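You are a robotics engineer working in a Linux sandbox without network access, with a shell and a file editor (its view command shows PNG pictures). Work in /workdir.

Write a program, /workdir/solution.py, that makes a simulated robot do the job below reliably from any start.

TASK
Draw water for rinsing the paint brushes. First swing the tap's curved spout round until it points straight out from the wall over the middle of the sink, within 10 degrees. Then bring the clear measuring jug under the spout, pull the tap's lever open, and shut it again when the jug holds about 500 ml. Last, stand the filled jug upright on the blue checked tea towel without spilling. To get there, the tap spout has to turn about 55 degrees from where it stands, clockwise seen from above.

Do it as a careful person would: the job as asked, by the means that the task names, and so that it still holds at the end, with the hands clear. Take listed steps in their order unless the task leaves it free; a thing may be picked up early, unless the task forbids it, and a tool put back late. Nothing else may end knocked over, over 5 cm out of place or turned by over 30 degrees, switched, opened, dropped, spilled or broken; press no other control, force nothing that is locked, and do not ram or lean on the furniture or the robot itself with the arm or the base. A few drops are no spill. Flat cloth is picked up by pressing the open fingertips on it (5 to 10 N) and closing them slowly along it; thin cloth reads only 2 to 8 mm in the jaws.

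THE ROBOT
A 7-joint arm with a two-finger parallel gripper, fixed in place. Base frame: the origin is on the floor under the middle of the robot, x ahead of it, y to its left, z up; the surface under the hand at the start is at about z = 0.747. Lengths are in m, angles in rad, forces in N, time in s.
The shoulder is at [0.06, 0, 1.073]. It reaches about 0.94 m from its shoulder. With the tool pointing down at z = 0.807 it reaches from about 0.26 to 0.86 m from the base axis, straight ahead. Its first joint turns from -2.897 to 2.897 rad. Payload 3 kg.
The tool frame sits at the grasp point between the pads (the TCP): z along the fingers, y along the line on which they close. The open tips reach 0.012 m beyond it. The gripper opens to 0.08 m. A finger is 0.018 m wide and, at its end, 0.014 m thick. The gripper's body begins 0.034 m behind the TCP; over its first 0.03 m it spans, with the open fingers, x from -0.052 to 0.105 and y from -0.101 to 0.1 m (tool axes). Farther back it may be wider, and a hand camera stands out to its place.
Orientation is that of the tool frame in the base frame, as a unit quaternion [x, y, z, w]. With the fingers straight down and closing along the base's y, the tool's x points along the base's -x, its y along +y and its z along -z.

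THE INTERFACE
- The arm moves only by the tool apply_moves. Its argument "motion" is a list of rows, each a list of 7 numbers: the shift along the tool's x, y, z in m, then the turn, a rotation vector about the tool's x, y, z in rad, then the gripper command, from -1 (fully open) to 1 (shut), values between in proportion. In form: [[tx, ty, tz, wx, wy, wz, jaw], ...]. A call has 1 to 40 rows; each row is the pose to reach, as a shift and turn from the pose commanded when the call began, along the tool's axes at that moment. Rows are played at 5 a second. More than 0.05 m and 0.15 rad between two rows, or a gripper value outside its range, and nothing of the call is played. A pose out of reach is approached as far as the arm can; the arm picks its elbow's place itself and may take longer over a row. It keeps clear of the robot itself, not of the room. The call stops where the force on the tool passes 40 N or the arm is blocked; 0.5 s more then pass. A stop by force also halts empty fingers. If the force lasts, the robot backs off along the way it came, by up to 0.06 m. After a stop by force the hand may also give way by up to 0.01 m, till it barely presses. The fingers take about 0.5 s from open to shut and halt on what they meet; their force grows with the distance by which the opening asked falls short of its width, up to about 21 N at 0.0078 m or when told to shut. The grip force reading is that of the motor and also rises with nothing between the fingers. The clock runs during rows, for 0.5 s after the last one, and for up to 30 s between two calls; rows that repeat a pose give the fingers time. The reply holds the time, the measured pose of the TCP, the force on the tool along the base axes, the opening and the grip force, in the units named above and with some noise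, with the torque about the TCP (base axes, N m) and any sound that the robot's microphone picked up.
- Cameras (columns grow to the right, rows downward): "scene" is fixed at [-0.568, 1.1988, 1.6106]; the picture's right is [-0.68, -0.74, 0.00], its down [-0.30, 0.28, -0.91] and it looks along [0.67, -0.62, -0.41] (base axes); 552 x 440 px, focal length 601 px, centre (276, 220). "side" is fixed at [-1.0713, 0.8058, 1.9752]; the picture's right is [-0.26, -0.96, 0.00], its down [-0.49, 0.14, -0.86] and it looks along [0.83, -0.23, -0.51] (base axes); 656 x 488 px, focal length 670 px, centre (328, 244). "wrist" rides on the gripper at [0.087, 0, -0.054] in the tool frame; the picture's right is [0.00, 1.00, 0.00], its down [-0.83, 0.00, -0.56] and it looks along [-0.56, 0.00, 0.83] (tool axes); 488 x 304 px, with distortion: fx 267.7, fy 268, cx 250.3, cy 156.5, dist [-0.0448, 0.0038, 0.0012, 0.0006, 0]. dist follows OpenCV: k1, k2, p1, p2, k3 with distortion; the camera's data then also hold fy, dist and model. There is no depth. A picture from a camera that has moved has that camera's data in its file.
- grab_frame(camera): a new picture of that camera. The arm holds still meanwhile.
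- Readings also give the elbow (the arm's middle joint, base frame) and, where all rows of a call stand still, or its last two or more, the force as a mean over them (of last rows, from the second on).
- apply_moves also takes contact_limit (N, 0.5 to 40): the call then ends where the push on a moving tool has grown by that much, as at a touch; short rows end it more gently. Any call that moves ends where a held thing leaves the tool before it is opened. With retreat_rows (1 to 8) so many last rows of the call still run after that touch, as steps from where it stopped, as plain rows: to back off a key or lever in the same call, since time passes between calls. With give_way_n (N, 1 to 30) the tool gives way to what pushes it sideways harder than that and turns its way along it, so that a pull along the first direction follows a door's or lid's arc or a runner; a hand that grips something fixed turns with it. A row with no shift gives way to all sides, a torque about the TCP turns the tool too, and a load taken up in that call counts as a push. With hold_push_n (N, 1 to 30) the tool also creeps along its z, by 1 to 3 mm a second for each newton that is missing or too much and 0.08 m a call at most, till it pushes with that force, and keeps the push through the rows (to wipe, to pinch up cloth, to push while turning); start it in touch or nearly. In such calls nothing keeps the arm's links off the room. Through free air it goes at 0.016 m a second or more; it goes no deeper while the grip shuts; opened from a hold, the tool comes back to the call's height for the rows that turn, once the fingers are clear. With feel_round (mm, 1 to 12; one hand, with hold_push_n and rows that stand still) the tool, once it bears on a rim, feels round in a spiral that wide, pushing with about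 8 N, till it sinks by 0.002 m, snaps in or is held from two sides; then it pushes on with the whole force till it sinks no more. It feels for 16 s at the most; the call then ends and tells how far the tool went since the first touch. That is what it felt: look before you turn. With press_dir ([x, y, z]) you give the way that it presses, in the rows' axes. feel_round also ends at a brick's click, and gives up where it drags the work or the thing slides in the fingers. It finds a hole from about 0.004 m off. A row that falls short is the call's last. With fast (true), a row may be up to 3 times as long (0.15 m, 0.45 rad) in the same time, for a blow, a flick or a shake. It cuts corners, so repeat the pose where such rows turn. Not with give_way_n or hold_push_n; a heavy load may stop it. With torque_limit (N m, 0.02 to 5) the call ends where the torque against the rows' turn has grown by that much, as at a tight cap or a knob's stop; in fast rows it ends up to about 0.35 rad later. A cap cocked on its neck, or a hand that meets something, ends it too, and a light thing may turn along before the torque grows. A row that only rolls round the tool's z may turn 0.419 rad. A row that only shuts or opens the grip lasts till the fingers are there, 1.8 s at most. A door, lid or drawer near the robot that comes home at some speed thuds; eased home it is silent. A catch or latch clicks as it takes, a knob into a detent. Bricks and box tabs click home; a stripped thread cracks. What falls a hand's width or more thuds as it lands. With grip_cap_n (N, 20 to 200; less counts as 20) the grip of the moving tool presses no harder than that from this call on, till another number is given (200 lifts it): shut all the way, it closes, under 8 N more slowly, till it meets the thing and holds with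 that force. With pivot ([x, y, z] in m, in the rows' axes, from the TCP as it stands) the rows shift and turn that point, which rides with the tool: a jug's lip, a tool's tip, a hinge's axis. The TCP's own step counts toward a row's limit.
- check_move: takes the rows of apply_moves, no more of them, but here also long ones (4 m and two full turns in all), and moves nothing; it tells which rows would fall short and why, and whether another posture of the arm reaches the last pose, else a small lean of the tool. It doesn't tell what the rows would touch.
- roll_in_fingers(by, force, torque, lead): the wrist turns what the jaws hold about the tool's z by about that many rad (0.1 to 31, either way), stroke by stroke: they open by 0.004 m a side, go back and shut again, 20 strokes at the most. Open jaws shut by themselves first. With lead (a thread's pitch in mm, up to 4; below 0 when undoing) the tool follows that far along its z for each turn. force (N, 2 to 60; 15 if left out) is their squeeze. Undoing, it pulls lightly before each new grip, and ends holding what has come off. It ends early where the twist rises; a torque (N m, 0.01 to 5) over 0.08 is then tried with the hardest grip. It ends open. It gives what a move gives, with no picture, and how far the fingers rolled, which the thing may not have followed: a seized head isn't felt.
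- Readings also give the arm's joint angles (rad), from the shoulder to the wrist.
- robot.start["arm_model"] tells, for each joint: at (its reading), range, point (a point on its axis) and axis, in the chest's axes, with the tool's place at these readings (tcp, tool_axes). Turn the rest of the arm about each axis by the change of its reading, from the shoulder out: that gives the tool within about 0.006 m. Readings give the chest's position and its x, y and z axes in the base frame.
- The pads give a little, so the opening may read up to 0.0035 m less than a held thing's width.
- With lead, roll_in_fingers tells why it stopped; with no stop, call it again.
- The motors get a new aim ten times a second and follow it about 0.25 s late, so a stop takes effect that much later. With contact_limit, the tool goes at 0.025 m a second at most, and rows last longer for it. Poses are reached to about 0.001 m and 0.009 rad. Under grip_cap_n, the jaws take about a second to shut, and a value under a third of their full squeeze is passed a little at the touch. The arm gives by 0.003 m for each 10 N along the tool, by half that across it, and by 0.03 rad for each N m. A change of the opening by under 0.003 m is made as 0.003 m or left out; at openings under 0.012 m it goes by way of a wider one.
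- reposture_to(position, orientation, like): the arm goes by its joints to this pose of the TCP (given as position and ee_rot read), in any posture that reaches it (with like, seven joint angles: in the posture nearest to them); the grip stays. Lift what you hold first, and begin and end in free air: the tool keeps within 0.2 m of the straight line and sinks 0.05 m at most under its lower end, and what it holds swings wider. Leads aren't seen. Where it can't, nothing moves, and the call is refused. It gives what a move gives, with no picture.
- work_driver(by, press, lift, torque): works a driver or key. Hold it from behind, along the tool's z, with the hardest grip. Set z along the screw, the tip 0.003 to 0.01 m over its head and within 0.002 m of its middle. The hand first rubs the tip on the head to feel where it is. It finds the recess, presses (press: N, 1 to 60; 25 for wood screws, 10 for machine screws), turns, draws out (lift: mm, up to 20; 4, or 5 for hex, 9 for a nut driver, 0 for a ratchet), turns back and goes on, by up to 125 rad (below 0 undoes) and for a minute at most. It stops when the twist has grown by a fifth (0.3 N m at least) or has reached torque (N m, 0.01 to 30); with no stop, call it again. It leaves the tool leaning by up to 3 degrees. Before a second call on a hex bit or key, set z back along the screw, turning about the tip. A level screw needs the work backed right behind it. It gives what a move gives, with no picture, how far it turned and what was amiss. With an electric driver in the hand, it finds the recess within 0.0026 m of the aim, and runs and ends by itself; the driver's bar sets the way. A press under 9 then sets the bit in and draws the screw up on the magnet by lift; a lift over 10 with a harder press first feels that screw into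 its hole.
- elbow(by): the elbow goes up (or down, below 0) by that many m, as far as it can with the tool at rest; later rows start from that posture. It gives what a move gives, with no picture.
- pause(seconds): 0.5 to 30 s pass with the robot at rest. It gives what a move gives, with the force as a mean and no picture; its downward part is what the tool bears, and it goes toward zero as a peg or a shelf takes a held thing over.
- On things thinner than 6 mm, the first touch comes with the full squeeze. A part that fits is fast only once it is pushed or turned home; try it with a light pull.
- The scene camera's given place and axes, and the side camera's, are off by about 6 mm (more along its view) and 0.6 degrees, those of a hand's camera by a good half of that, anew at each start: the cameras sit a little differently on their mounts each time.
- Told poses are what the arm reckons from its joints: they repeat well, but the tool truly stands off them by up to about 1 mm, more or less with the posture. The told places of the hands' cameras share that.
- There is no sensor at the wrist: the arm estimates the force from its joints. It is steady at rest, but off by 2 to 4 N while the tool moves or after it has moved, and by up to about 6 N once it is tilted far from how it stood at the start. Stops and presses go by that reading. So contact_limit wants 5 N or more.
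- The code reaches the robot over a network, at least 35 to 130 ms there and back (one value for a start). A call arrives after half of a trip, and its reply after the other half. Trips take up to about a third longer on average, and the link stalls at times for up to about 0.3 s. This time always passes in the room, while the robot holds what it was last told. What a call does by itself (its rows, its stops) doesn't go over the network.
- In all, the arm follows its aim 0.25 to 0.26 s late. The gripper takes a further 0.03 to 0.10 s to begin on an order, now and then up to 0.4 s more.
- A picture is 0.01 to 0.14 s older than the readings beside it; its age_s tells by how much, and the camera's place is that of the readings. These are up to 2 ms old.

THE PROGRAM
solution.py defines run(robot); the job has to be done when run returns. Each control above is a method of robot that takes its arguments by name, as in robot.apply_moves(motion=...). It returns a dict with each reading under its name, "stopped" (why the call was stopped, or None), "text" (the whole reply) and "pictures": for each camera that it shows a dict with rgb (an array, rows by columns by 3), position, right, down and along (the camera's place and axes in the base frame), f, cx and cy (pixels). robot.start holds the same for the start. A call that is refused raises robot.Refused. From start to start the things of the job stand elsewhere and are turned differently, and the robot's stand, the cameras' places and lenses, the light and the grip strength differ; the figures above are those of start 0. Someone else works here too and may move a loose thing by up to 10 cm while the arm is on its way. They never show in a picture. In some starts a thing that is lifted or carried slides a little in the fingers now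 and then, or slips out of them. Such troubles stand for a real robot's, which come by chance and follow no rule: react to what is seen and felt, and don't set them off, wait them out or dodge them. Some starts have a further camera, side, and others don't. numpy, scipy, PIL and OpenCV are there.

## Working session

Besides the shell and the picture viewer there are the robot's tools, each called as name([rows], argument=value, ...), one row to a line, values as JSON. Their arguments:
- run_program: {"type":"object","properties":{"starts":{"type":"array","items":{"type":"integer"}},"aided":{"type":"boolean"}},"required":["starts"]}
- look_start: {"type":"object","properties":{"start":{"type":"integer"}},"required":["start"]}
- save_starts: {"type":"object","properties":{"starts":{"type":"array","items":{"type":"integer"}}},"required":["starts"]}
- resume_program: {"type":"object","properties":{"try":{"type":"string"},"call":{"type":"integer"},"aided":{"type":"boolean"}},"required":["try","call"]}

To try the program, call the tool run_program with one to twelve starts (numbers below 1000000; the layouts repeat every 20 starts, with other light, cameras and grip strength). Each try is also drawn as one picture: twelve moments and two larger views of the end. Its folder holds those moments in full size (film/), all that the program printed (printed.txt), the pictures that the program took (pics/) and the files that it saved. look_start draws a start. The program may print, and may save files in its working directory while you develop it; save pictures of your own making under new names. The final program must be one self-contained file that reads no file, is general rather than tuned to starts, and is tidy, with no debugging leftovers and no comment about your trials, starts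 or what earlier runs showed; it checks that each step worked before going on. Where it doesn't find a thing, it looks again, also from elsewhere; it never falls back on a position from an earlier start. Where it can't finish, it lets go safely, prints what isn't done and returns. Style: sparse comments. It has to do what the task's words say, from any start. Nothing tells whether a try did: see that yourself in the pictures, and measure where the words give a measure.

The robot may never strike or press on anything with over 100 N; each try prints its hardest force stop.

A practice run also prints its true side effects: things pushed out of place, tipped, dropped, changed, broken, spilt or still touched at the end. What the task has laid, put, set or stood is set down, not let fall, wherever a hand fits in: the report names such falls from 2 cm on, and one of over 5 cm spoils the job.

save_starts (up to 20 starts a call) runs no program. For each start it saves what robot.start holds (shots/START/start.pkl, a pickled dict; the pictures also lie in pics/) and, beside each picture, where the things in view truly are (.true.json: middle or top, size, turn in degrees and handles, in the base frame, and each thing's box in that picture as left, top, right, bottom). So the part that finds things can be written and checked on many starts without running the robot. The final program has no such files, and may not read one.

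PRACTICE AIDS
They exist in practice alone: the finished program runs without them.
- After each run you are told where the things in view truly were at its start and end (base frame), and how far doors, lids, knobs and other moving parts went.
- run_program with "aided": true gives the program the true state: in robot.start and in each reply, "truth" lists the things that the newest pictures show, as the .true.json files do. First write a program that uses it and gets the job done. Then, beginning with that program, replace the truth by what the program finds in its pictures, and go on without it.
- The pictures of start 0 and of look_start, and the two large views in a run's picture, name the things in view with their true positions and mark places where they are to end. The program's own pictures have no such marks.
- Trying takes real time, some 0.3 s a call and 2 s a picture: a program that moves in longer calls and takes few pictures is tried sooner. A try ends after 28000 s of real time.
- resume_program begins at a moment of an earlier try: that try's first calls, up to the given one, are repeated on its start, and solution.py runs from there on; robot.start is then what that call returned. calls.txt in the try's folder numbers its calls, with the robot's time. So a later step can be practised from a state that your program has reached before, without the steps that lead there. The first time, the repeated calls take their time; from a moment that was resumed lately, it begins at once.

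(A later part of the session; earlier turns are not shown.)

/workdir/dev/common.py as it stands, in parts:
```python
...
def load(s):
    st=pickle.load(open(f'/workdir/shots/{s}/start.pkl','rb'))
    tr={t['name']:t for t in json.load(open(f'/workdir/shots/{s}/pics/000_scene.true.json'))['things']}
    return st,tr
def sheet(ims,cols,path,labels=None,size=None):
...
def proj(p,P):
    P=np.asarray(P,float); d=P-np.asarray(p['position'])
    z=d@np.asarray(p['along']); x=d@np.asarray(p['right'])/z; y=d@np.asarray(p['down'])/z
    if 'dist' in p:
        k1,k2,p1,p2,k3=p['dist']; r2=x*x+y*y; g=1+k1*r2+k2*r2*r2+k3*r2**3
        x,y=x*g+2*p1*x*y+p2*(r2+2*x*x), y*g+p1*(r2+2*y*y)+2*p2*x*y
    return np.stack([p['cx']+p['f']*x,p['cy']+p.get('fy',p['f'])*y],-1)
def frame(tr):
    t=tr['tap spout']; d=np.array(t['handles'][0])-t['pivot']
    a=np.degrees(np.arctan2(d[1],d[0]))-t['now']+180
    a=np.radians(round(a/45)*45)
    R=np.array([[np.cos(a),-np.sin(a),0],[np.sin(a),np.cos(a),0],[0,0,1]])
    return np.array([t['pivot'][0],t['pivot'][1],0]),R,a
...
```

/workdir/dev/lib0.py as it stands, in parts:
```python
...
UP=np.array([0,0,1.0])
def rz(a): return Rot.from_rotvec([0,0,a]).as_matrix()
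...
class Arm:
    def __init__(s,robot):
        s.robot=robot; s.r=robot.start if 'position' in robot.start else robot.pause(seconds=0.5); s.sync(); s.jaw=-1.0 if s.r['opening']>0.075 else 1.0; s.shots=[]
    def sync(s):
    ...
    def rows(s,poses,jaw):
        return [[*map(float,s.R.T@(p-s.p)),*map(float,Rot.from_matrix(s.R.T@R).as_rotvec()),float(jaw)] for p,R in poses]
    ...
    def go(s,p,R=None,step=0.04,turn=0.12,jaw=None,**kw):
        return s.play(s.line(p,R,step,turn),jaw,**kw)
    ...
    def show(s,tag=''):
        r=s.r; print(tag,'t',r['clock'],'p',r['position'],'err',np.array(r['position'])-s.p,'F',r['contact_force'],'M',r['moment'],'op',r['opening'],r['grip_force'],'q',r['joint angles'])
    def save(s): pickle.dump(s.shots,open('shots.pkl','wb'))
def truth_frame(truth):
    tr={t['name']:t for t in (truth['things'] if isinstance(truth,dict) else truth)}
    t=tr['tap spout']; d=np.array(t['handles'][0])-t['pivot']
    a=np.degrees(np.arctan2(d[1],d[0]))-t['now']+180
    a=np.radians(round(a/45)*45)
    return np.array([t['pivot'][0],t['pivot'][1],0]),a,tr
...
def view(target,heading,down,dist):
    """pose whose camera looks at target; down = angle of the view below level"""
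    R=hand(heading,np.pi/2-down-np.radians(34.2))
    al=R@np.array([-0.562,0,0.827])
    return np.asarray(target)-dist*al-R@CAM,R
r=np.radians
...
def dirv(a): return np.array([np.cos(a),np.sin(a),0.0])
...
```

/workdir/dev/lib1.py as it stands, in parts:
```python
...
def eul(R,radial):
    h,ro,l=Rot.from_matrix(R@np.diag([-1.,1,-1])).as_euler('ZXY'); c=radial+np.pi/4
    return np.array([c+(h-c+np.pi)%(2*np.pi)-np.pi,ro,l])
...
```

View /workdir/dev/t.png

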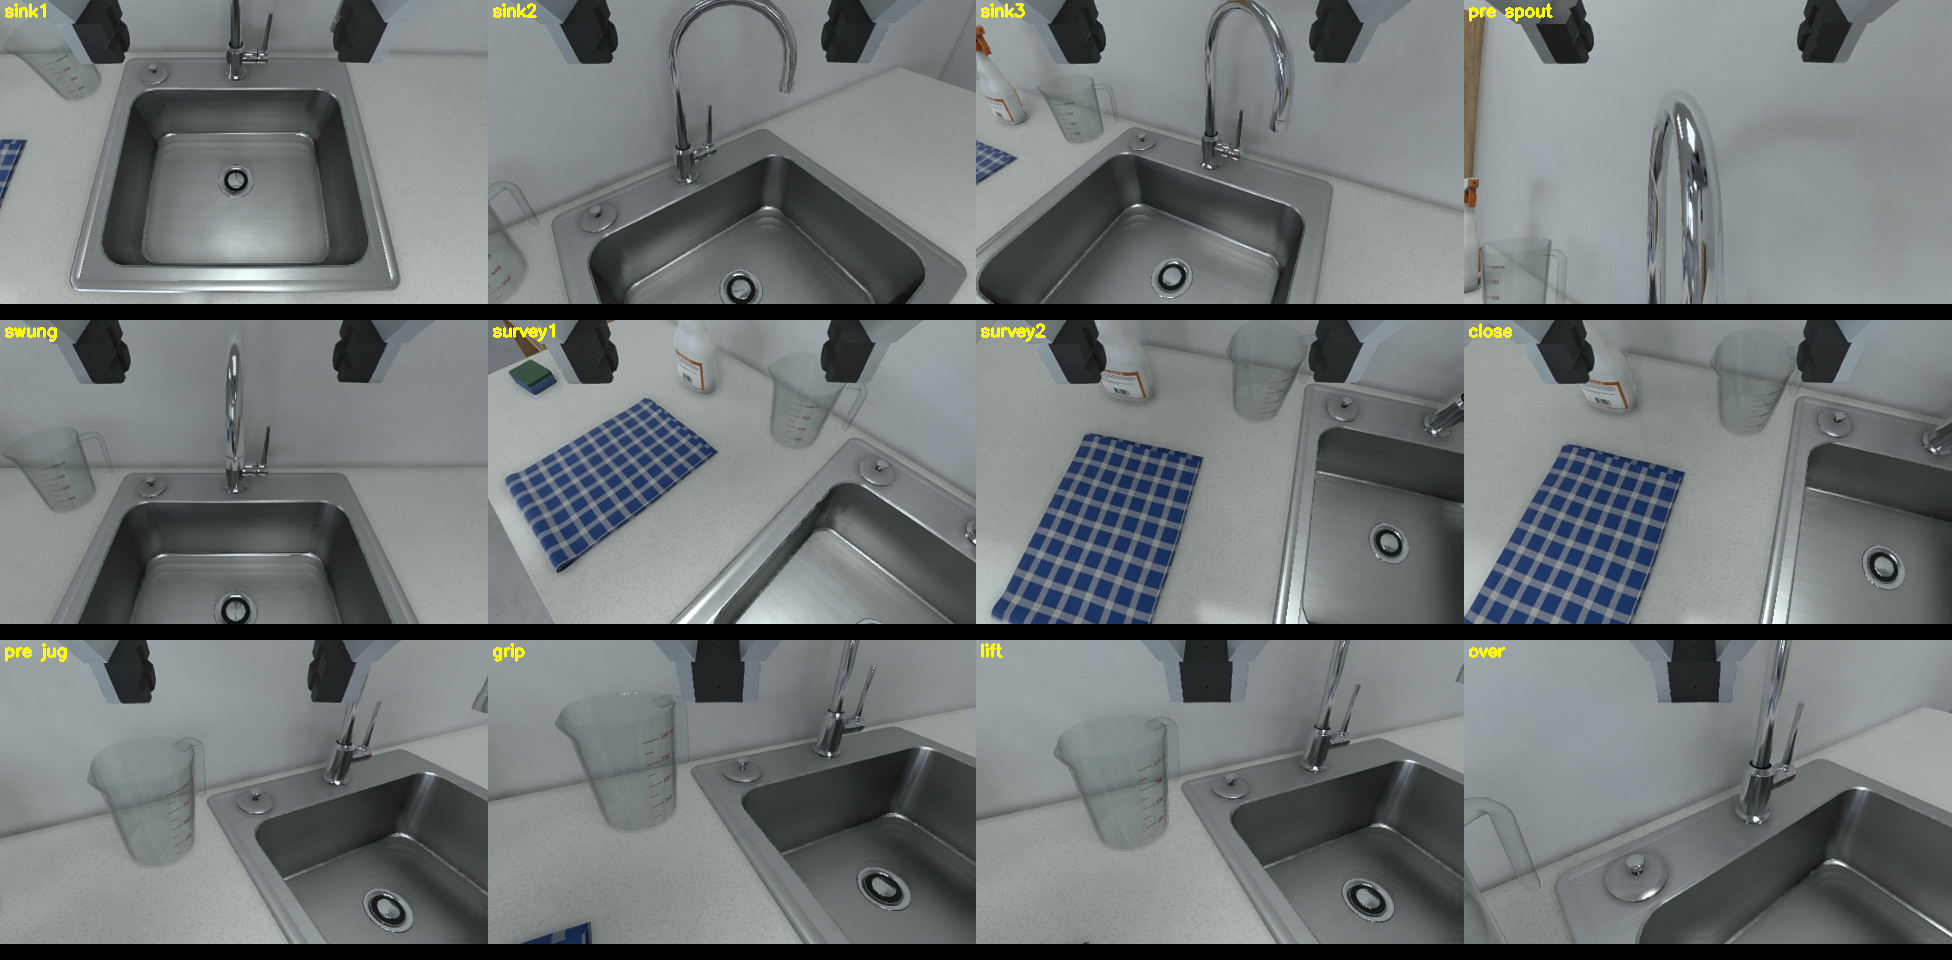

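```bash
cd /workdir/dev; cat > kin.py <<'E'
class Kin:
    def __init__(s,start):
        m=start['arm_model']; c=np.array(start['chest position']); X=np.array(start['chest axes']).T
        s.at=np.array(m['at']); s.axis=np.array(m['axis'])@X.T; s.axis/=np.linalg.norm(s.axis,axis=1)[:,None]
        s.point=np.array(m['point'])@X.T+c; s.tcp=X@m['tcp']+c
        s.R=Rot.from_matrix(X@np.array(m['tool_axes']).T).as_matrix(); s.lo,s.hi=np.array(m['range']).T
    def fk(s,q):
        T=Rot.from_rotvec(s.axis*(q-s.at)[:,None]).as_matrix(); R=np.eye(3); t=np.zeros(3); ax=[];pt=[]
        for i in range(7):
            ax.append(R@s.axis[i]); pt.append(R@s.point[i]+t); t=t+R@(s.point[i]-T[i]@s.point[i]); R=R@T[i]
        return R@s.tcp+t,R@s.R,np.array(ax),np.array(pt)
    def ik(s,p,R,q=None):
        az=np.arctan2(p[1],p[0]-s.point[0][0])
        if q is None: q=np.array([az,0,0,1.8,0,1.3,az-eul(R,az)[0]])
        q=np.clip(q,s.lo,s.hi)
        for it in range(60):
            tp,tR,ax,pt=s.fk(q); e=np.r_[p-tp,.3*Rot.from_matrix(R@tR.T).as_rotvec()]
            J=np.vstack([np.cross(ax,tp-pt).T,.3*ax.T]); J[:,2]=0
            if np.linalg.norm(e)<2e-4: return q,np.linalg.svd(J,compute_uv=False)[-1]
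            d=J.T@np.linalg.solve(J@J.T+1e-4*np.eye(6),e)
            q=np.clip(q+d*min(1,.3/np.abs(d).max()),s.lo,s.hi)
        return None,0
E
cat > e5.py <<'E'
def run(robot):
    A=Arm(robot); K=Kin(robot.start)
    o,a,tr=truth_frame(robot.start['truth']); S=rz(a); W=lambda *x:o+S@np.array(x,float)
    V=lambda t,h,d,dist: view(W(*t),a+r(h),r(d),dist)
    for t in [((-.2,0,.91),0,62,.54),((-.1,-.03,1.04),-35,38,.46),((-.1,-.05,1.04),25,38,.46),((-.22,.38,.95),45,55,.46)]:
        p,R=V(*t); q,sv=K.ik(p,R); print('ik',q,sv)
        A.r=robot.reposture_to(position=list(p),orientation=list(Rot.from_matrix(R).as_quat()),like=list(q)); A.p,A.R=p,R; A.show()
        print('fk err',K.fk(np.array(A.r['joint angles']))[0]-A.r['position'])
    print(A.r['text'])
    print(robot.check_move(motion=A.rows([(A.p+dirv(a)*.5+UP*.1,A.R)],-1)))
    print(robot.check_move(motion=A.rows([(A.p+dirv(a)*.02,A.R)],-1)))
    A.go(A.p+UP*.45+dirv(a)*.1); print(A.r['stopped'],A.r['text'])
E
cat lib0.py lib1.py kin.py e5.py > ../solution.py
```

```text
(no output)
```

run_program(starts=[8], aided=true)

```text
start 8: the program ran to its end; ended at 12 s after 7 calls; force stops 0; side effects: none; picture: runs/007_start8/film.png
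truly, at the start (base frame, m): tap spout middle [0.67, 0.509, 1.182], turned to 55.0 degrees (shut 0.0, open 60.0); measuring jug middle [0.389, 0.814, 0.982], turned -12.0 degrees; tea towel middle [0.021, 0.726, 0.913], its own corners [[0.22, 0.763, 0.911], [0.215, 0.765, 0.913], [0.211, 0.76, 0.914], [0.208, 0.756, 0.916]], 26% lying open
truly, at the end (base frame, m): tap spout middle [0.67, 0.509, 1.182], turned to 55.0 degrees (shut 0.0, open 60.0); measuring jug middle [0.389, 0.814, 0.982], turned -12.0 degrees; tea towel middle [0.021, 0.726, 0.913], its own corners [[0.22, 0.763, 0.911], [0.215, 0.765, 0.913], [0.211, 0.76, 0.914], [0.208, 0.756, 0.916]], 26% lying open
truly, parts that move: tap spout turns from 0 (shut) to 60 (open) degrees: 55 at the start, 55 to 55 on the way, 55 at the end
0.0719, 1.3911]
chest position: [-0.0, 0.0001, 1.073]
chest axes: [[1.0, 0.0001, 0.0], [-0.0001, 1.0, 0.0], [0.0, 0.0, 1.0]]
{'stopped': None, 'text': 'would fall short: row 1 (row 1: the arm is stretched; short by 0.38 m and 0.0 rad; no clear posture reaches the last pose from here)', 'would fall short': 'row 1 (row 1: the arm is stretched; short by 0.38 m and 0.0 rad; no clear posture reaches the last pose from here)', 'truth': [{'name': 'tap spout', 'centre': [0.67, 0.509, 1.182], 'handles': [[0.689, 0.398, 1.146]], 'moves': 'turns', 'axis': [0.0, 0.0, 1.0], 'pivot': [0.656, 0.585, 1.002], 'now': 55.0, 'shut_open': [0.0, 60.0]}, {'name': 'measuring jug', 'centre': [0.389, 0.814, 0.982], 'size': [0.173, 0.12, 0.145], 'yaw': -12.0, 'tilt': 0, 'foot_top_z': [0.91, 1.055], 'handles': [[0.468, 0.797, 0.99]]}, {'name': 'tea towel', 'centre': [0.021, 0.726, 0.913], 'corners': [[-0.179, 0.692, 0.911], [-0.017, 0.531, 0.912], [0.22, 0.763, 0.911], [0.053, 0.923, 0.911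]], 'top_z': 0.926, 'own_corners': [[0.22, 0.763, 0.911], [0.215, 0.765, 0.913], [0.211, 0.76, 0.914], [0.208, 0.756, 0.916]], 'lies_open': 0.26}], 'pictures': {}}
{'stopped': None, 'text': 'every row is in reach', 'every row is in reach': '', 'truth': [{'name': 'tap spout', 'centre': [0.67, 0.509, 1.182], 'handles': [[0.689, 0.398, 1.146]], 'moves': 'turns', 'axis': [0.0, 0.0, 1.0], 'pivot': [0.656, 0.585, 1.002], 'now': 55.0, 'shut_open': [0.0, 60.0]}, {'name': 'measuring jug', 'centre': [0.389, 0.814, 0.982], 'size': [0.173, 0.12, 0.145], 'yaw': -12.0, 'tilt': 0, 'foot_top_z': [0.91, 1.055], 'handles': [[0.468, 0.797, 0.99]]}, {'name': 'tea towel', 'centre': [0.021, 0.726, 0.913], 'corners': [[-0.179, 0.692, 0.911], [-0.017, 0.531, 0.912], [0.22, 0.763, 0.911], [0.053, 0.923, 0.911]], 'top_z': 0.926, 'own_corners': [[0.22, 0.763, 0.911], [0.215, 0.765, 0.913], [0.211, 0.76, 0.914], [0.208, 0.756, 0.916]], 'lies_open': 0.26}], 'pictures': {}}
None clock: 12.2
position: [0.2514, 0.5419, 1.4005]
ee_rot: [0.707, -0.707, -0.005, -0.007]
contact_force: [-1.5, 3.3, -1.5]
moment: [-0.26, -0.11, -0.01]
opening: 0.0802
grip_force: 0.0
joint angles: [1.227, 0.494, 0.007, 0.443, 0.002, 2.187, -0.337]
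elbow: [0.135, 0.2099, 1.3119]
out of reach, approached as far as the arm can: row 5 (row 5: the arm is stretched; short by 0.006 m and 0.0 rad)
joints allow a turn about the tool's z of: [2.443, -3.316]
chest position: [-0.0, 0.0002, 1.073]
chest axes: [[1.0, 0.0, 0.0], [0.0, 1.0, -0.0001], [0.0, 0.0001, 1.0]]
```

```bash
cd /workdir; cut -c1-600 runs/007_start8/printed.txt | head -16
```

```text
ik [ 0.7693 -0.1622  0.      1.5784 -0.0018  1.8335 -0.0165] 0.11609713992361016
 t 2.5 p [0.3922, 0.3212, 1.3235] err [-0.0002 -0.0002 -0.0002] F [1.0, 2.2, -0.4] M [-0.16, 0.17, 0.17] op 0.0802 0.1 q [0.796, -0.162, -0.024, 1.578, -0.003, 1.834, -0.014]
fk err [0.0001 0.0003 0.0001]
ik [ 1.0861 -0.1938  0.      1.7698 -0.2488  1.3773  0.9363] 0.12404442409674281
 t 4.5 p [0.3479, 0.4476, 1.2983] err [ 0.0005  0.0002 -0.0001] F [0.8, 0.9, -0.9] M [-0.05, 0.12, -0.11] op 0.0802 0.1 q [1.059, -0.19, 0.024, 1.765, -0.25, 1.382, 0.937]
fk err [ 0.0007 -0.0005  0.0002]
ik [ 0.3752 -0.2252  0.      1.8059  0.2365  1.3571 -0.8733] 0.1262958819121986
 t 7.7 p [0.5305, 0.2314, 1.2983] err [-0.0002 -0.0003 -0.0001] F [1.5, 0.8, 0.8] M [-0.04, 0.36, 0.05] op 0.0802 0.1 q [0.391, -0.223, -0.014, 1.803, 0.232, 1.36, -0.869]
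fk err [ 0.0004  0.0001 -0.    ]
ik [ 1.2513 -0.0198  0.      1.5731  0.0044  1.5749 -0.3195] 0.11073838890609233
 t 10.1 p [0.2314, 0.522, 1.2738] err [-0.0003 -0.0001 -0.0002] F [1.6, 2.4, 0.1] M [-0.19, 0.19, 0.15] op 0.0802 0.1 q [1.143, -0.021, 0.106, 1.576, 0.005, 1.573, -0.321]
fk err [ 0.001  -0.0003 -0.0004]
clock: 10.1
position: [0.2314, 0.522, 1.2738]
ee_rot: [0.708, -0.706, -0.005, -0.006]
contact_force: [1.6, 2.4, 0.1]
```

save_starts(starts=[20,21,22,23,24,25,26,27,28,29,30,31,32,33,34,35,36,37,38,39])

```text
shots/20: start.pkl, pics/000_scene.true.json, pics/000_wrist.true.json, pics/000_side.true.json
shots/21: start.pkl, pics/000_scene.true.json, pics/000_wrist.true.json, pics/000_side.true.json
shots/22: start.pkl, pics/000_scene.true.json, pics/000_wrist.true.json, pics/000_side.true.json
shots/23: start.pkl, pics/000_scene.true.json, pics/000_wrist.true.json, pics/000_side.true.json
shots/24: start.pkl, pics/000_scene.true.json, pics/000_wrist.true.json, pics/000_side.true.json
shots/25: start.pkl, pics/000_scene.true.json, pics/000_wrist.true.json, pics/000_side.true.json
shots/26: start.pkl, pics/000_scene.true.json, pics/000_wrist.true.json, pics/000_side.true.json
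shots/27: start.pkl, pics/000_scene.true.json, pics/000_wrist.true.json, pics/000_side.true.json
shots/28: start.pkl, pics/000_scene.true.json, pics/000_wrist.true.json, pics/000_side.true.json
shots/29: start.pkl, pics/000_scene.true.json, pics/000_wrist.true.json, pics/000_side.true.json
shots/30: start.pkl, pics/000_scene.true.json, pics/000_wrist.true.json, pics/000_side.true.json
shots/31: start.pkl, pics/000_scene.true.json, pics/000_wrist.true.json, pics/000_side.true.json
shots/32: start.pkl, pics/000_scene.true.json, pics/000_wrist.true.json, pics/000_side.true.json
shots/33: start.pkl, pics/000_scene.true.json, pics/000_wrist.true.json, pics/000_side.true.json
shots/34: start.pkl, pics/000_scene.true.json, pics/000_wrist.true.json, pics/000_side.true.json
shots/35: start.pkl, pics/000_scene.true.json, pics/000_wrist.true.json, pics/000_side.true.json
shots/36: start.pkl, pics/000_scene.true.json, pics/000_wrist.true.json, pics/000_side.true.json
shots/37: start.pkl, pics/000_scene.true.json, pics/000_wrist.true.json, pics/000_side.true.json
shots/38: start.pkl, pics/000_scene.true.json, pics/000_wrist.true.json, pics/000_side.true.json
shots/39: start.pkl, pics/000_scene.true.json, pics/000_wrist.true.json, pics/000_side.true.json
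```

```bash
cd /workdir/dev; python3 - <<'E'
from common import *
from scipy.spatial.transform import Rotation as Rot
ims=[]
for s in [0,13,16,10,26,33]:
    st,tr=load(s); p=st['pictures']['wrist']; R=Rot.from_quat(st['ee_rot']).as_matrix(); t=np.array(st['position'])
    im=cv2.resize(np.clip(p['rgb']*1.5,0,255).astype(np.uint8),None,fx=5,fy=5,interpolation=cv2.INTER_CUBIC)
    for sy in(-1,1):
        for x in (-.009,.009):
            for y,z in [(.04,.012),(.054,.012),(.04,-.006),(.054,-.006)]:
                q=proj(p,t+R@[x,sy*y,z])*5; cv2.circle(im,(int(q[0]),int(q[1])),3,(255,0,0) if x>0 else (0,255,0),-1)
    ims.append(np.hstack([im[1070:,400:900],im[1070:,1650:2150]]))
    print(s,p['f'],p['cx'],(p['position']-t)@R,p['along']@R,p['right']@R)
sheet(ims,2,'t.png')
E
```

```text
0 267.7 250.3 [ 0.0861  0.0004 -0.0534] [-0.5636  0.0007  0.8261] [-0.0006  1.     -0.0012]
13 267.7 250.3 [ 0.0876 -0.0004 -0.0535] [-0.5605 -0.0001  0.8282] [-0.0003  1.      0.    ]
16 267.7 250.3 [ 0.086  -0.0001 -0.0534] [-0.5623  0.0002  0.827 ] [ 0.      1.     -0.0003]
10 267.7 250.3 [ 0.0864 -0.0005 -0.0536] [-0.5626 -0.001   0.8268] [-0.0013  1.      0.0004]
26 267.7 250.3 [ 0.0866 -0.0006 -0.0534] [-0.5623 -0.0002  0.827 ] [-0.0013  1.     -0.0006]
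33 267.7 250.3 [ 0.086  -0.0004 -0.0536] [-0.5621  0.0007  0.8271] [ 0.      1.     -0.0009]
```

View /workdir/dev/t.png

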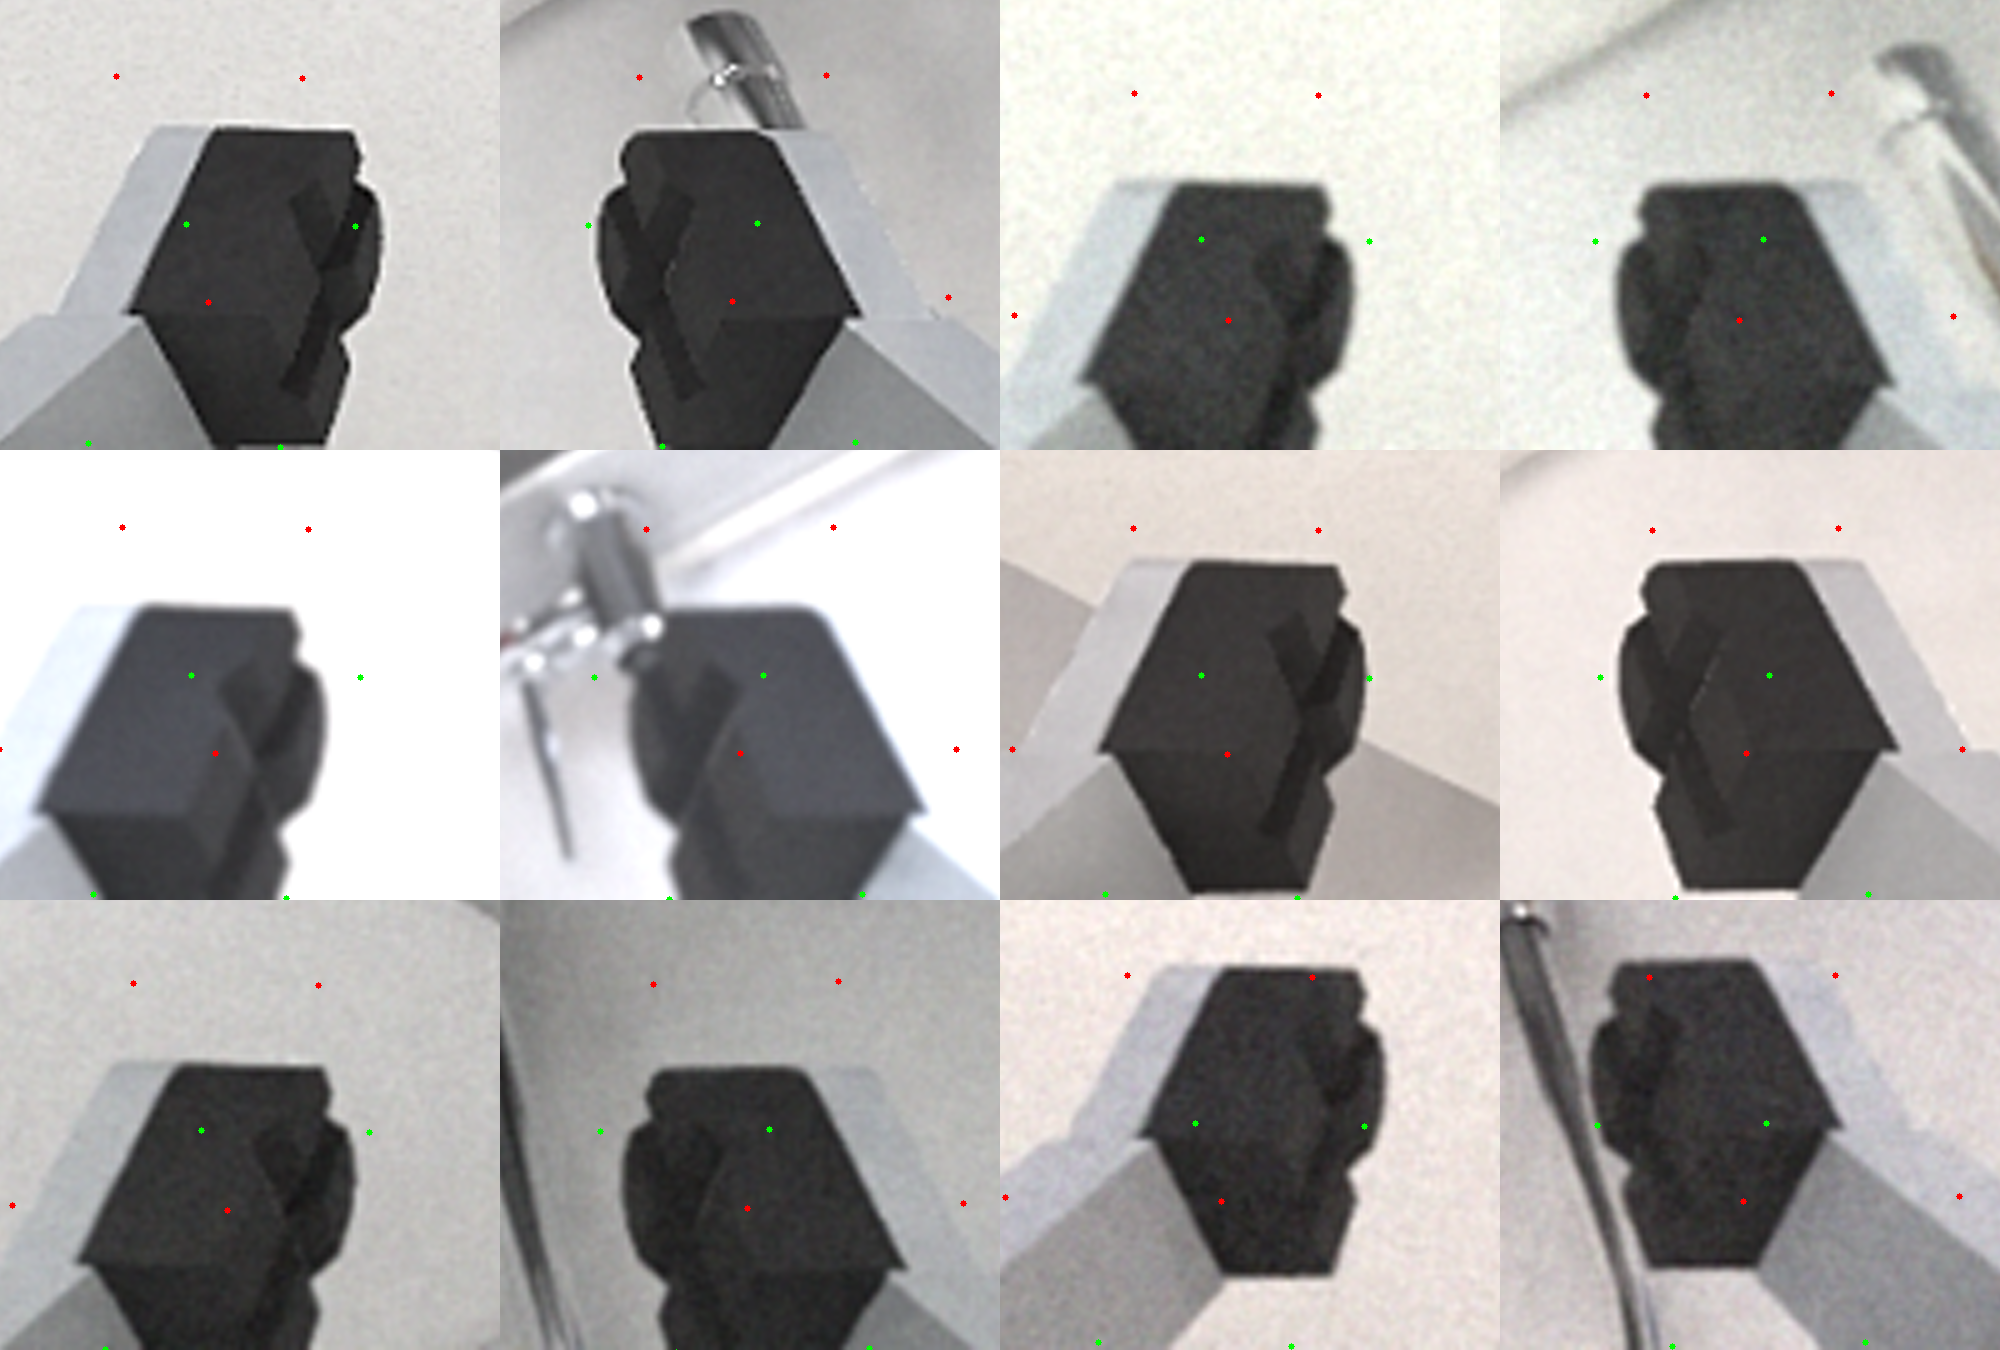

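```bash
cd /workdir/dev; python3 - <<'E'
from common import *
from scipy.spatial.transform import Rotation as Rot
for d in ['003_start6','006_start8']:
  for p in pickle.load(open(f'../runs/{d}/shots.pkl','rb'))[:4]:
    R=Rot.from_quat(p['rot']).as_matrix(); print((p['position']-p['tcp'])@R,p['along']@R,p['right']@R,p['age_s'])
E
cat > p1.py <<'E'
"""Draw about 500 ml of water into the measuring jug and stand the jug on the tea towel.

Planning is done in the bench frame: origin on the worktop under the tap's axis,
x toward the wall, y to the left, z up. A pose is a pair (position, rotation matrix).
"""
import cv2
import numpy as np
from numpy import cos, pi, radians, sin
from numpy.linalg import norm
from scipy.optimize import least_squares
from scipy.spatial.transform import Rotation

X, Y, Z = np.eye(3)

# Shapes of the fittings, the jug and the hand, in metres.
WORKTOP_HEIGHT = 0.91
WALL_X, FRONT_X = 0.07, -0.555
SINK_EDGE = (-0.462, 0.047, 0.268, 0.015)  # near x, far x, half width, corner radius
BASIN_EDGE = (-0.422, -0.055, 0.230, 0.045)
DRAIN = np.array([-0.2, 0.0, -0.17])
SPOUT_BEND, SPOUT_RISE, OUTLET_Z, SPOUT_RADIUS = 0.095, 0.257, 0.21, 0.011
LEVER_HUB, LEVER_GRIP = np.array([0.0, -0.058, 0.052]), np.array([0.0, -0.065, 0.138])
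JUG_HEIGHT, JUG_FOOT, JUG_RIM, JUG_WALL, JUG_FLOOR = 0.145, 0.05, 0.06, 0.002, 0.003
PAD = (0.009, 0.0475, 0.0094, -0.009)  # side x, back y when open, tip z, root z


def level_dir(angle):
    return np.stack([cos(angle), sin(angle), np.zeros_like(angle)], -1)


def turn(vector):
    return Rotation.from_rotvec(vector).as_matrix()


def wrap(angle):
    return (angle + pi) % (2 * pi) - pi


def unit(v):
    return v / (norm(v, axis=-1, keepdims=True) + 1e-12)


# ---------------------------------------------------------------- pictures

def sample(image, pixels):
    """Bilinear values of an image at pixel positions of any shape."""
    flat = np.clip(pixels.reshape(-1, 2) - 0.5, -9, 9999).astype(np.float32)
    grid = np.pad(flat, ((0, -len(flat) % 512), (0, 0))).reshape(-1, 512, 2)
    values = cv2.remap(image, grid, None, cv2.INTER_LINEAR)
    return values.reshape(grid.size // 2, -1)[:len(flat)].reshape(pixels.shape[:-1] + image.shape[2:])


class Picture:
    """A picture with its camera model and its brightness slopes."""

    def __init__(self, raw):
        self.rgb = np.asarray(raw["rgb"], np.float32)
        self.eye = np.array(raw["position"], float)
        self.axes = Rotation.from_matrix(np.array([raw["right"], raw["down"], raw["along"]]).T).as_matrix()
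        self.focal = np.array([raw["f"], raw.get("fy", raw["f"])])
        self.centre = np.array([raw["cx"], raw["cy"]])
        self.lens = raw.get("dist", np.zeros(5))
        self.free = np.zeros(self.rgb.shape[:2], np.float32)
        self.free[3:-3, 3:-3] = 1
        self.grey = self.rgb.mean(2)
        self._slopes = {}

    def move(self, shift, rotation):
        self.eye, self.axes = shift + rotation @ self.eye, rotation @ self.axes
        return self

    def pixel(self, points):
        return self.pixel_of_ray((points - self.eye) @ self.axes)

    def pixel_of_ray(self, ray):
        depth = np.maximum(ray[..., 2], 1e-3)
        x, y = np.clip(ray[..., 0] / depth, -2, 2), np.clip(ray[..., 1] / depth, -2, 2)
        k1, k2, p1, p2, k3 = self.lens
        r2 = x * x + y * y
        gain = 1 + r2 * (k1 + r2 * (k2 + r2 * k3)) + 1e3 * (ray[..., 2] < 1e-3)
        flat = np.stack([x * gain + 2 * p1 * x * y + p2 * (r2 + 2 * x * x),
                         y * gain + 2 * p2 * x * y + p1 * (r2 + 2 * y * y)], -1)
        return self.centre + self.focal * flat

    def slopes(self, blur):
        """The brightness gradient in units of the picture's own grain."""
        if blur not in self._slopes:
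            smooth = cv2.GaussianBlur(self.grey, (0, 0), blur)
            slope = np.dstack(np.gradient(smooth)[::-1])
            grain = 2.5 * np.percentile(norm(slope, axis=2), 30) + 0.15
            self._slopes[blur] = (slope / grain * self.free[..., None]).astype(np.float32)
        return self._slopes[blur]

    def trace(self, outline):
        """Pixels and unit normals of an outline, given as points and tangents."""
        points, tangents = outline
        pixels = self.pixel(points)
        along = unit(self.pixel(points + 1e-3 * tangents) - pixels)
        return pixels, along[..., ::-1] * [1, -1]

    def agreement(self, outline, blur=1.0):
        """For each point, 1 where an edge runs along the outline, about 0 on blank or cluttered ground."""
        pixels, normals = self.trace(outline)
        slope = sample(self.slopes(blur), pixels)
        power = (slope ** 2).sum(-1)
        return (2 * (slope * normals).sum(-1) ** 2 - power) / (power + 1)

    def snap(self, outline, reach):
        """The nearest clear edge across each outline point: pixels, normals and weights."""
        pixels, normals = self.trace(outline)
        steps = np.arange(-reach, reach + 0.01, 0.25)
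        slope = sample(self.slopes(0.8), pixels[:, None] + steps[:, None] * normals[:, None])
        across = np.abs((slope * normals[:, None]).sum(-1))
        clean = np.maximum(0, 2 * across ** 2 - (slope ** 2).sum(-1))
        best = np.argmax(clean ** 0.25 * np.exp(-0.5 * (steps / reach) ** 2), 1)
        rows = np.arange(len(best))
        weight = clean[rows, best] / ((slope[rows, best] ** 2).sum(-1) + 1) * (np.abs(steps[best]) < reach)
        return pixels + steps[best, None] * normals, normals, weight


def fit(pictures, outline_of, guess, spread, reaches):
    """Parameters near the guess for which outline_of(parameters, picture) lies on the pictures' edges."""
    guess = params = np.array(guess, float)
    for reach in reaches:
        edges = [picture.snap(outline_of(params, picture), reach) for picture in pictures]

        def misfit(p):
            gaps = [((picture.pixel(outline_of(p, picture)[0]) - pixels) * normals).sum(1) * weight
                    for picture, (pixels, normals, weight) in zip(pictures, edges)]
            return np.concatenate(gaps + [(p - guess) / spread])

        params = least_squares(misfit, params, x_scale=spread, loss="cauchy", f_scale=reach / 3, max_nfev=12).x
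    return params


# ---------------------------------------------------------------- outlines

def join(*outlines):
    return tuple(np.concatenate(part, -2) for part in zip(*outlines))


def placed(outline, shift, yaw=0.0):
    rotation = turn(yaw * Z)
    return outline[0] @ rotation.T + shift, outline[1] @ rotation.T


def segment(start, end, count):
    start, end = np.array(start, float), np.array(end, float)
    share = (np.arange(count)[:, None] + 0.5) / count
    return start + share * (end - start), np.tile(unit(end - start), (count, 1))


def ring(radius, z, angles):
    return radius * level_dir(angles) + z * Z, level_dir(angles + pi / 2)


def rounded_box(near, far, half, corner, z, gap):
    corners = [(far, half), (near, half), (near, -half), (far, -half)]
    parts = []
    for k, (a, b) in enumerate(zip(corners, corners[1:] + corners[:1])):
        a, b = np.array([*a, z]), np.array([*b, z])
        along = unit(b - a)
        parts.append(segment(a + corner * along, b - corner * along, int(norm(b - a) / gap)))
        middle = a + corner * (along + np.cross(Z, along))
        parts.append(placed(ring(corner, 0, pi / 2 * (k + np.array([0.25, 0.75]))), middle))
    return join(*parts)


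def sink_outline(gap):
    return join(rounded_box(*SINK_EDGE, 0.001, gap), rounded_box(*BASIN_EDGE, 0.001, gap))
E
cat > t1.py <<'E'
from common import *
exec(open('p1.py').read())
# pad edges, measured per start as plane coordinates on the pad's side face
MOUNT_P=np.array([.087,0,-.054])
def pad_edges(pad,sy):
    x,y,tip,root=pad
    return join(segment([x,sy*(y-.0015),tip],[x,sy*(y-.007),tip],8),segment([x,sy*y,tip-.002],[x,sy*y,root+.002],12))
res=[]
for s in range(40):
    st,tr=load(s); P=Picture(st['pictures']['wrist'])
    a=np.arcsin(.562); P.eye=MOUNT_P; P.axes=np.array([[0,1,0],[-cos(a),0,-sin(a)],[-sin(a),0,cos(a)]]).T
    out=[]
    for sy in(-1,1):
        best=None
        for y in np.arange(.04,.056,.0003):
            for t in np.arange(.000,.018,.0003):
                px,n=P.trace(pad_edges((.009,y,t,t-.018),sy)); n=n*np.sign(((px-px.mean(0)-[-sy*8,6])*n).sum(1))[:,None]
                sc=np.minimum(np.log(sample(P.grey,px+1.5*n)+8)-np.log(sample(P.grey,px-1.5*n)+8),1.2).mean()
                if best is None or sc>best[0]: best=(sc,y,t)
        out+=best
    res.append(out)
res=np.array(res); print(res[:8]); print(res.mean(0),res.std(0),res.min(0),res.max(0))
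E
python3 t1.py
```

```text
[ 0.0867  0.0005 -0.0535] [-0.5639 -0.0025  0.8259] [-0.0006  1.      0.0025] 0.037
[ 0.0866  0.0011 -0.0532] [-0.5637  0.0004  0.826 ] [0.0022 1.     0.0011] 0.034
[ 0.0862  0.0006 -0.0527] [-0.5659 -0.0015  0.8244] [0.0006 1.     0.0021] 0.039
[ 0.0861  0.0005 -0.0541] [-0.5626 -0.0008  0.8268] [0.0006 1.     0.0016] 0.027
[ 0.0867 -0.0006 -0.053 ] [-0.5611  0.0008  0.8278] [ 0.0004  1.     -0.0008] 0.103
[ 0.0867 -0.0006 -0.0533] [-0.5611 -0.001   0.8277] [0.0008 1.     0.0018] 0.089
[ 0.0876 -0.0003 -0.0535] [-0.5611 -0.0006  0.8278] [-0.0021  1.     -0.0006] 0.096
[ 0.0869 -0.0002 -0.0541] [-0.5618  0.0013  0.8272] [ 0.0008  1.     -0.0009] 0.092
[[1.1337 0.046  0.0078 1.112  0.0481 0.0075]
 [1.1243 0.0469 0.0132 1.1321 0.0517 0.0132]
 [0.859  0.0499 0.0111 1.1004 0.0514 0.0111]
 [1.0209 0.0475 0.0057 1.0471 0.0487 0.0063]
 [1.0983 0.0493 0.0108 1.0758 0.0469 0.0108]
 [1.1595 0.0526 0.0084 1.1207 0.0496 0.0084]
 [1.0368 0.0463 0.0093 0.9894 0.0487 0.0093]
 [0.9765 0.0484 0.0075 0.9642 0.0448 0.0072]]
[1.056  0.0486 0.0087 1.0413 0.0496 0.0088] [0.0731 0.0026 0.0028 0.0855 0.0029 0.0029] [0.859  0.0439 0.0027 0.8293 0.0436 0.003 ] [1.1651 0.0553 0.0144 1.1735 0.0556 0.0147]
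```

```bash
cd /workdir/dev; sed -i 's/^PAD = .*/PAD_SIDE, PAD_THICK, PAD_TIP, PAD_ROOT = 0.009, 0.009, 0.0088, -0.009/' p1.py
cat > p2.py <<'E'


def grid(*ranges):
    return np.stack(np.meshgrid(*ranges, indexing="ij"), -1).reshape(-1, len(ranges))


def mask_fingers(picture, pose, opening):
    for side in (-1, 1):
        for (y0, y1), (z0, z1) in (((-0.002, 0.016), (-0.011, 0.0105)), ((0.002, 0.029), (-0.04, -0.009))):
            box = grid([-0.012, 0.012], side * (opening / 2 + np.array([y0, y1])), [z0, z1])
            hull = cv2.convexHull(np.int32(picture.pixel(pose[0] + box @ pose[1].T)))
            cv2.fillConvexPoly(picture.free, hull, 0)


# ---------------------------------------------------------------- finding things

def find_mount_error(raw, pose, opening):
    """How the hand camera truly sits, as a shift and turn in its own axes, from where it sees the finger pads."""
    picture = Picture(raw)
    back = opening / 2 + PAD_THICK
    edges, inward = [], []
    for side in (-1, 1):
        edges += [segment([PAD_SIDE, side * (back - 0.0015), PAD_TIP], [PAD_SIDE, side * (back - 0.007), PAD_TIP], 8),
                  segment([PAD_SIDE, side * back, PAD_TIP - 0.002], [PAD_SIDE, side * back, PAD_ROOT + 0.002], 12)]
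        inward += [-Z] * 8 + [-side * Y] * 12
    points, tangents = join(*edges)
    to_camera = pose[1].T @ picture.axes
    points = points @ to_camera + (pose[0] - picture.eye) @ picture.axes
    tangents, inward = tangents @ to_camera, 0.0007 * np.array(inward) @ to_camera
    picture.eye, picture.axes = np.zeros(3), np.eye(3)

    across = np.arange(-0.0098, 0.01, 0.0007)
    shifts = grid(across, across, across[::2])
    light = np.log(picture.grey + 8)
    inside, outside = (sample(light, picture.pixel(points + shifts[:, None] + k * inward)) for k in (1, -1))
    contrast = np.minimum(outside - inside, 1.0).mean(1)
    if contrast.max() < 0.4:
        return None
    found = fit([picture], lambda p, _: (points @ turn(p[3:]).T + p[:3], tangents),
                [*shifts[contrast.argmax()], 0, 0, 0], np.array([0.003] * 3 + [0.002] * 3), (3, 2))
    return found[:3], turn(found[3:])


def search_sink(pictures):
    """The sink's place and heading in the base frame, roughly, with a score."""
    cell, span = 0.006, 1.5
    axis = np.arange(-span, span, cell)
    ground = grid(axis, axis, [WORKTOP_HEIGHT]).reshape(len(axis), len(axis), 3)
    field = 0
    for picture in pictures:
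        pixels = picture.pixel(ground)
        flat = cv2.GaussianBlur(sample(np.log(cv2.GaussianBlur(picture.grey, (0, 0), 1) + 10), pixels), (0, 0), 0.8)
        dx, dy = np.gradient(flat)
        seen = cv2.erode(sample(picture.free, pixels), np.ones((5, 5))) / (dx * dx + dy * dy + 0.02 ** 2)
        field = field + np.dstack([(dx * dx - dy * dy) * seen, 2 * dx * dy * seen])
    field = np.fft.rfft2(cv2.GaussianBlur(field, (0, 0), 1.2), axes=(0, 1))
    outline, best = sink_outline(0.006), (-1, None, None)
    for yaw in radians(np.arange(-180, 180, 2.0)):
        points, tangents = placed(outline, 0, yaw)
        stamp = np.zeros((len(axis), len(axis), 2), np.float32)
        tx, ty = tangents[:, 0], tangents[:, 1]
        stamp[tuple(np.round(-points[:, :2] / cell).astype(int).T)] = np.stack([ty * ty - tx * tx, -2 * tx * ty], -1)
        score = np.fft.irfft2((field * np.fft.rfft2(stamp, axes=(0, 1))).sum(2)) / len(points)
        score[ground @ level_dir(yaw) < -FRONT_X] = 0  # the robot stands in front of the worktop
        peak = np.unravel_index(score.argmax(), score.shape)
        best = max(best, (score[peak], ground[peak], yaw), key=lambda item: item[0])
    return best
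E
cat > t2.py <<'E'
from common import *
import time
exec(open('p1.py').read()+open('p2.py').read())
for s in range(40):
    st,tr=load(s); pose=(np.array(st['position']),Rotation.from_quat(st['ee_rot']).as_matrix())
    t0=time.time(); e=find_mount_error(st['pictures']['wrist'],pose,st['opening']); t1=time.time()
    pics=[Picture(st['pictures'][c]) for c in ('wrist','scene')]; mask_fingers(pics[0],pose,.08)
    sc,p,yaw=search_sink(pics); o,R,a=frame(tr)
    print(s,(e[0]*1e3).round(1),np.degrees(Rotation.from_matrix(e[1]).as_rotvec()).round(2),'sink %.2f'%sc,(((p-o)@R)[:2]*1e3).round(),round(np.degrees(yaw-a)),'%.1f %.1f'%(t1-t0,time.time()-t1))
E
python3 t2.py
```

```text
0 [1.6 2.5 3.8] [-0.    0.01  0.15] sink 0.83 [ -1. -15.] 1 0.2 1.3
1 [ 2.5 -2.2  4.4] [ 0.   -0.   -0.01] sink 0.84 [16.  2.] -1 0.1 1.3
2 [ 1.6 -1.6 -0.1] [-0.   -0.01 -0.03] sink 0.70 [ 4. -2.] -1 0.1 1.2
3 [1.2 2.1 0. ] [-0.   -0.01 -0.02] sink 0.82 [ 4. -1.] -1 0.1 1.3
4 [-1.8 -0.8  4.1] [-0.   -0.01 -0.12] sink 0.84 [-5. -2.] -1 0.1 1.3
5 [-0.6 -0.7 -3.2] [-0.   -0.01 -0.03] sink 0.68 [-5.  6.] 1 0.1 1.3
6 [2.1 0.8 4.1] [-0.   -0.01 -0.06] sink 0.88 [ 12. -11.] -1 0.1 1.2
7 [-1.5  1.4  4.2] [-0. -0. -0.] sink 0.69 [ 2. -6.] 0 0.1 1.2
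8 [ 1.6  1.  -1.6] [-0.   -0.01 -0.22] sink 1.15 [ 1. 12.] 1 0.1 1.3
9 [-0.4  2.1  7.2] [-0.    0.    0.01] sink 0.56 [8. 0.] 0 0.1 1.2
10 [ 0.6 -0.3 -0.3] [-0.   -0.   -0.01] sink 0.83 [ 4. -9.] 1 0.1 1.2
11 [ 2.4 -1.7 -4.1] [-0.   -0.   -0.01] sink 0.83 [9. 4.] -1 0.1 1.2
12 [-2.   0.1 -1.8] [-0.    0.01  0.21] sink 0.91 [4. 4.] 0 0.1 1.3
13 [ 0.1  3.3 -1.5] [-0.  0.  0.] sink 0.89 [ 8. -6.] 1 0.1 1.3
14 [-1.2  5.1  5.7] [ 0.   -0.01 -0.22] sink 0.89 [-4. 34.] 2 0.1 1.3
15 [-3.5 -2.5 -5.5] [-0.   -0.01 -0.02] sink 0.82 [ 4. -1.] -1 0.1 1.2
16 [ 0.   1.5 -4.6] [-0.    0.01  0.02] sink 1.00 [ 0. -7.] -1 0.1 1.2
17 [-3.5 -4.2  3. ] [-0.    0.    0.01] sink 0.67 [-10.   2.] 0 0.1 1.2
18 [ 4.1 -0.5 -7. ] [-0.   -0.01 -0.08] sink 0.81 [-1.  2.] 1 0.1 1.2
19 [0.1 0.7 5.9] [-0.   -0.01 -0.04] sink 1.14 [-1. -6.] -1 0.1 1.2
20 [ 3.4 -2.8 -1.4] [-0.    0.01  0.07] sink 1.02 [-5.  6.] 1 0.1 1.2
21 [-1.1  0.1  6.4] [-0.    0.01  0.06] sink 1.23 [-1.  2.] 1 0.1 1.2
22 [ 2.  -3.8  5.6] [-0.   -0.01 -0.04] sink 0.95 [-5.  6.] -1 0.1 1.2
23 [ 5.1  0.1 -1.6] [-0.   -0.01 -0.26] sink 0.80 [-9.  4.] 1 0.1 1.3
24 [-2.7  2.  -2.2] [-0. -0. -0.] sink 0.98 [ 8. 11.] -1 0.1 1.1
25 [ 0.  -0.  -1.6] [-0.    0.01  0.19] sink 0.91 [8. 2.] 1 0.1 1.2
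26 [ 0.1  2.8 -1.9] [-0.    0.01  0.09] sink 0.67 [12. -2.] 1 0.1 1.2
27 [ 4.7 -1.4  4.6] [-0.   -0.01 -0.22] sink 0.85 [-4.  6.] 0 0.1 1.2
28 [-0.8  0.2  0.5] [-0.   -0.   -0.34] sink 1.14 [5. 8.] 1 0.1 1.1
29 [-4.9  0.3 -2.7] [-0.   -0.01 -0.06] sink 1.07 [2. 0.] 0 0.1 1.2
30 [ 0.2 -2.1 -1.6] [-0.  0. -0.] sink 0.57 [-1. 12.] 1 0.1 1.1
31 [ 0.5 -0.8 -1.7] [-0.    0.01  0.05] sink 0.76 [1. 4.] 1 0.1 1.1
32 [ 0.6 -3.2  4.5] [-0.   -0.01 -0.07] sink 0.82 [4. 4.] 0 0.1 1.2
33 [ 0.4 -2.   5.5] [-0.   -0.01 -0.26] sink 1.12 [-1.  2.] -1 0.1 1.2
34 [ 2.6 -0.6  1.1] [-0.   -0.01 -0.25] sink 0.93 [-4. 16.] 0 0.1 1.3
35 [-2.6 -0.9  0.3] [-0.    0.01  0.06] sink 0.86 [ 4. -9.] 1 0.1 1.3
36 [1.7 1.1 1.1] [-0.   -0.   -0.02] sink 1.13 [0. 1.] 1 0.1 1.3
37 [ 0.1 -2.7 -4.6] [-0.    0.    0.02] sink 0.89 [-4.  2.] 0 0.1 1.3
38 [ 5.2  2.5 -5.1] [-0.   -0.01 -0.14] sink 0.78 [-5. -2.] 1 0.1 1.3
39 [ 0.1 -0.3  3.7] [-0.   -0.01 -0.11] sink 0.75 [8. 2.] -1 0.1 1.3
```

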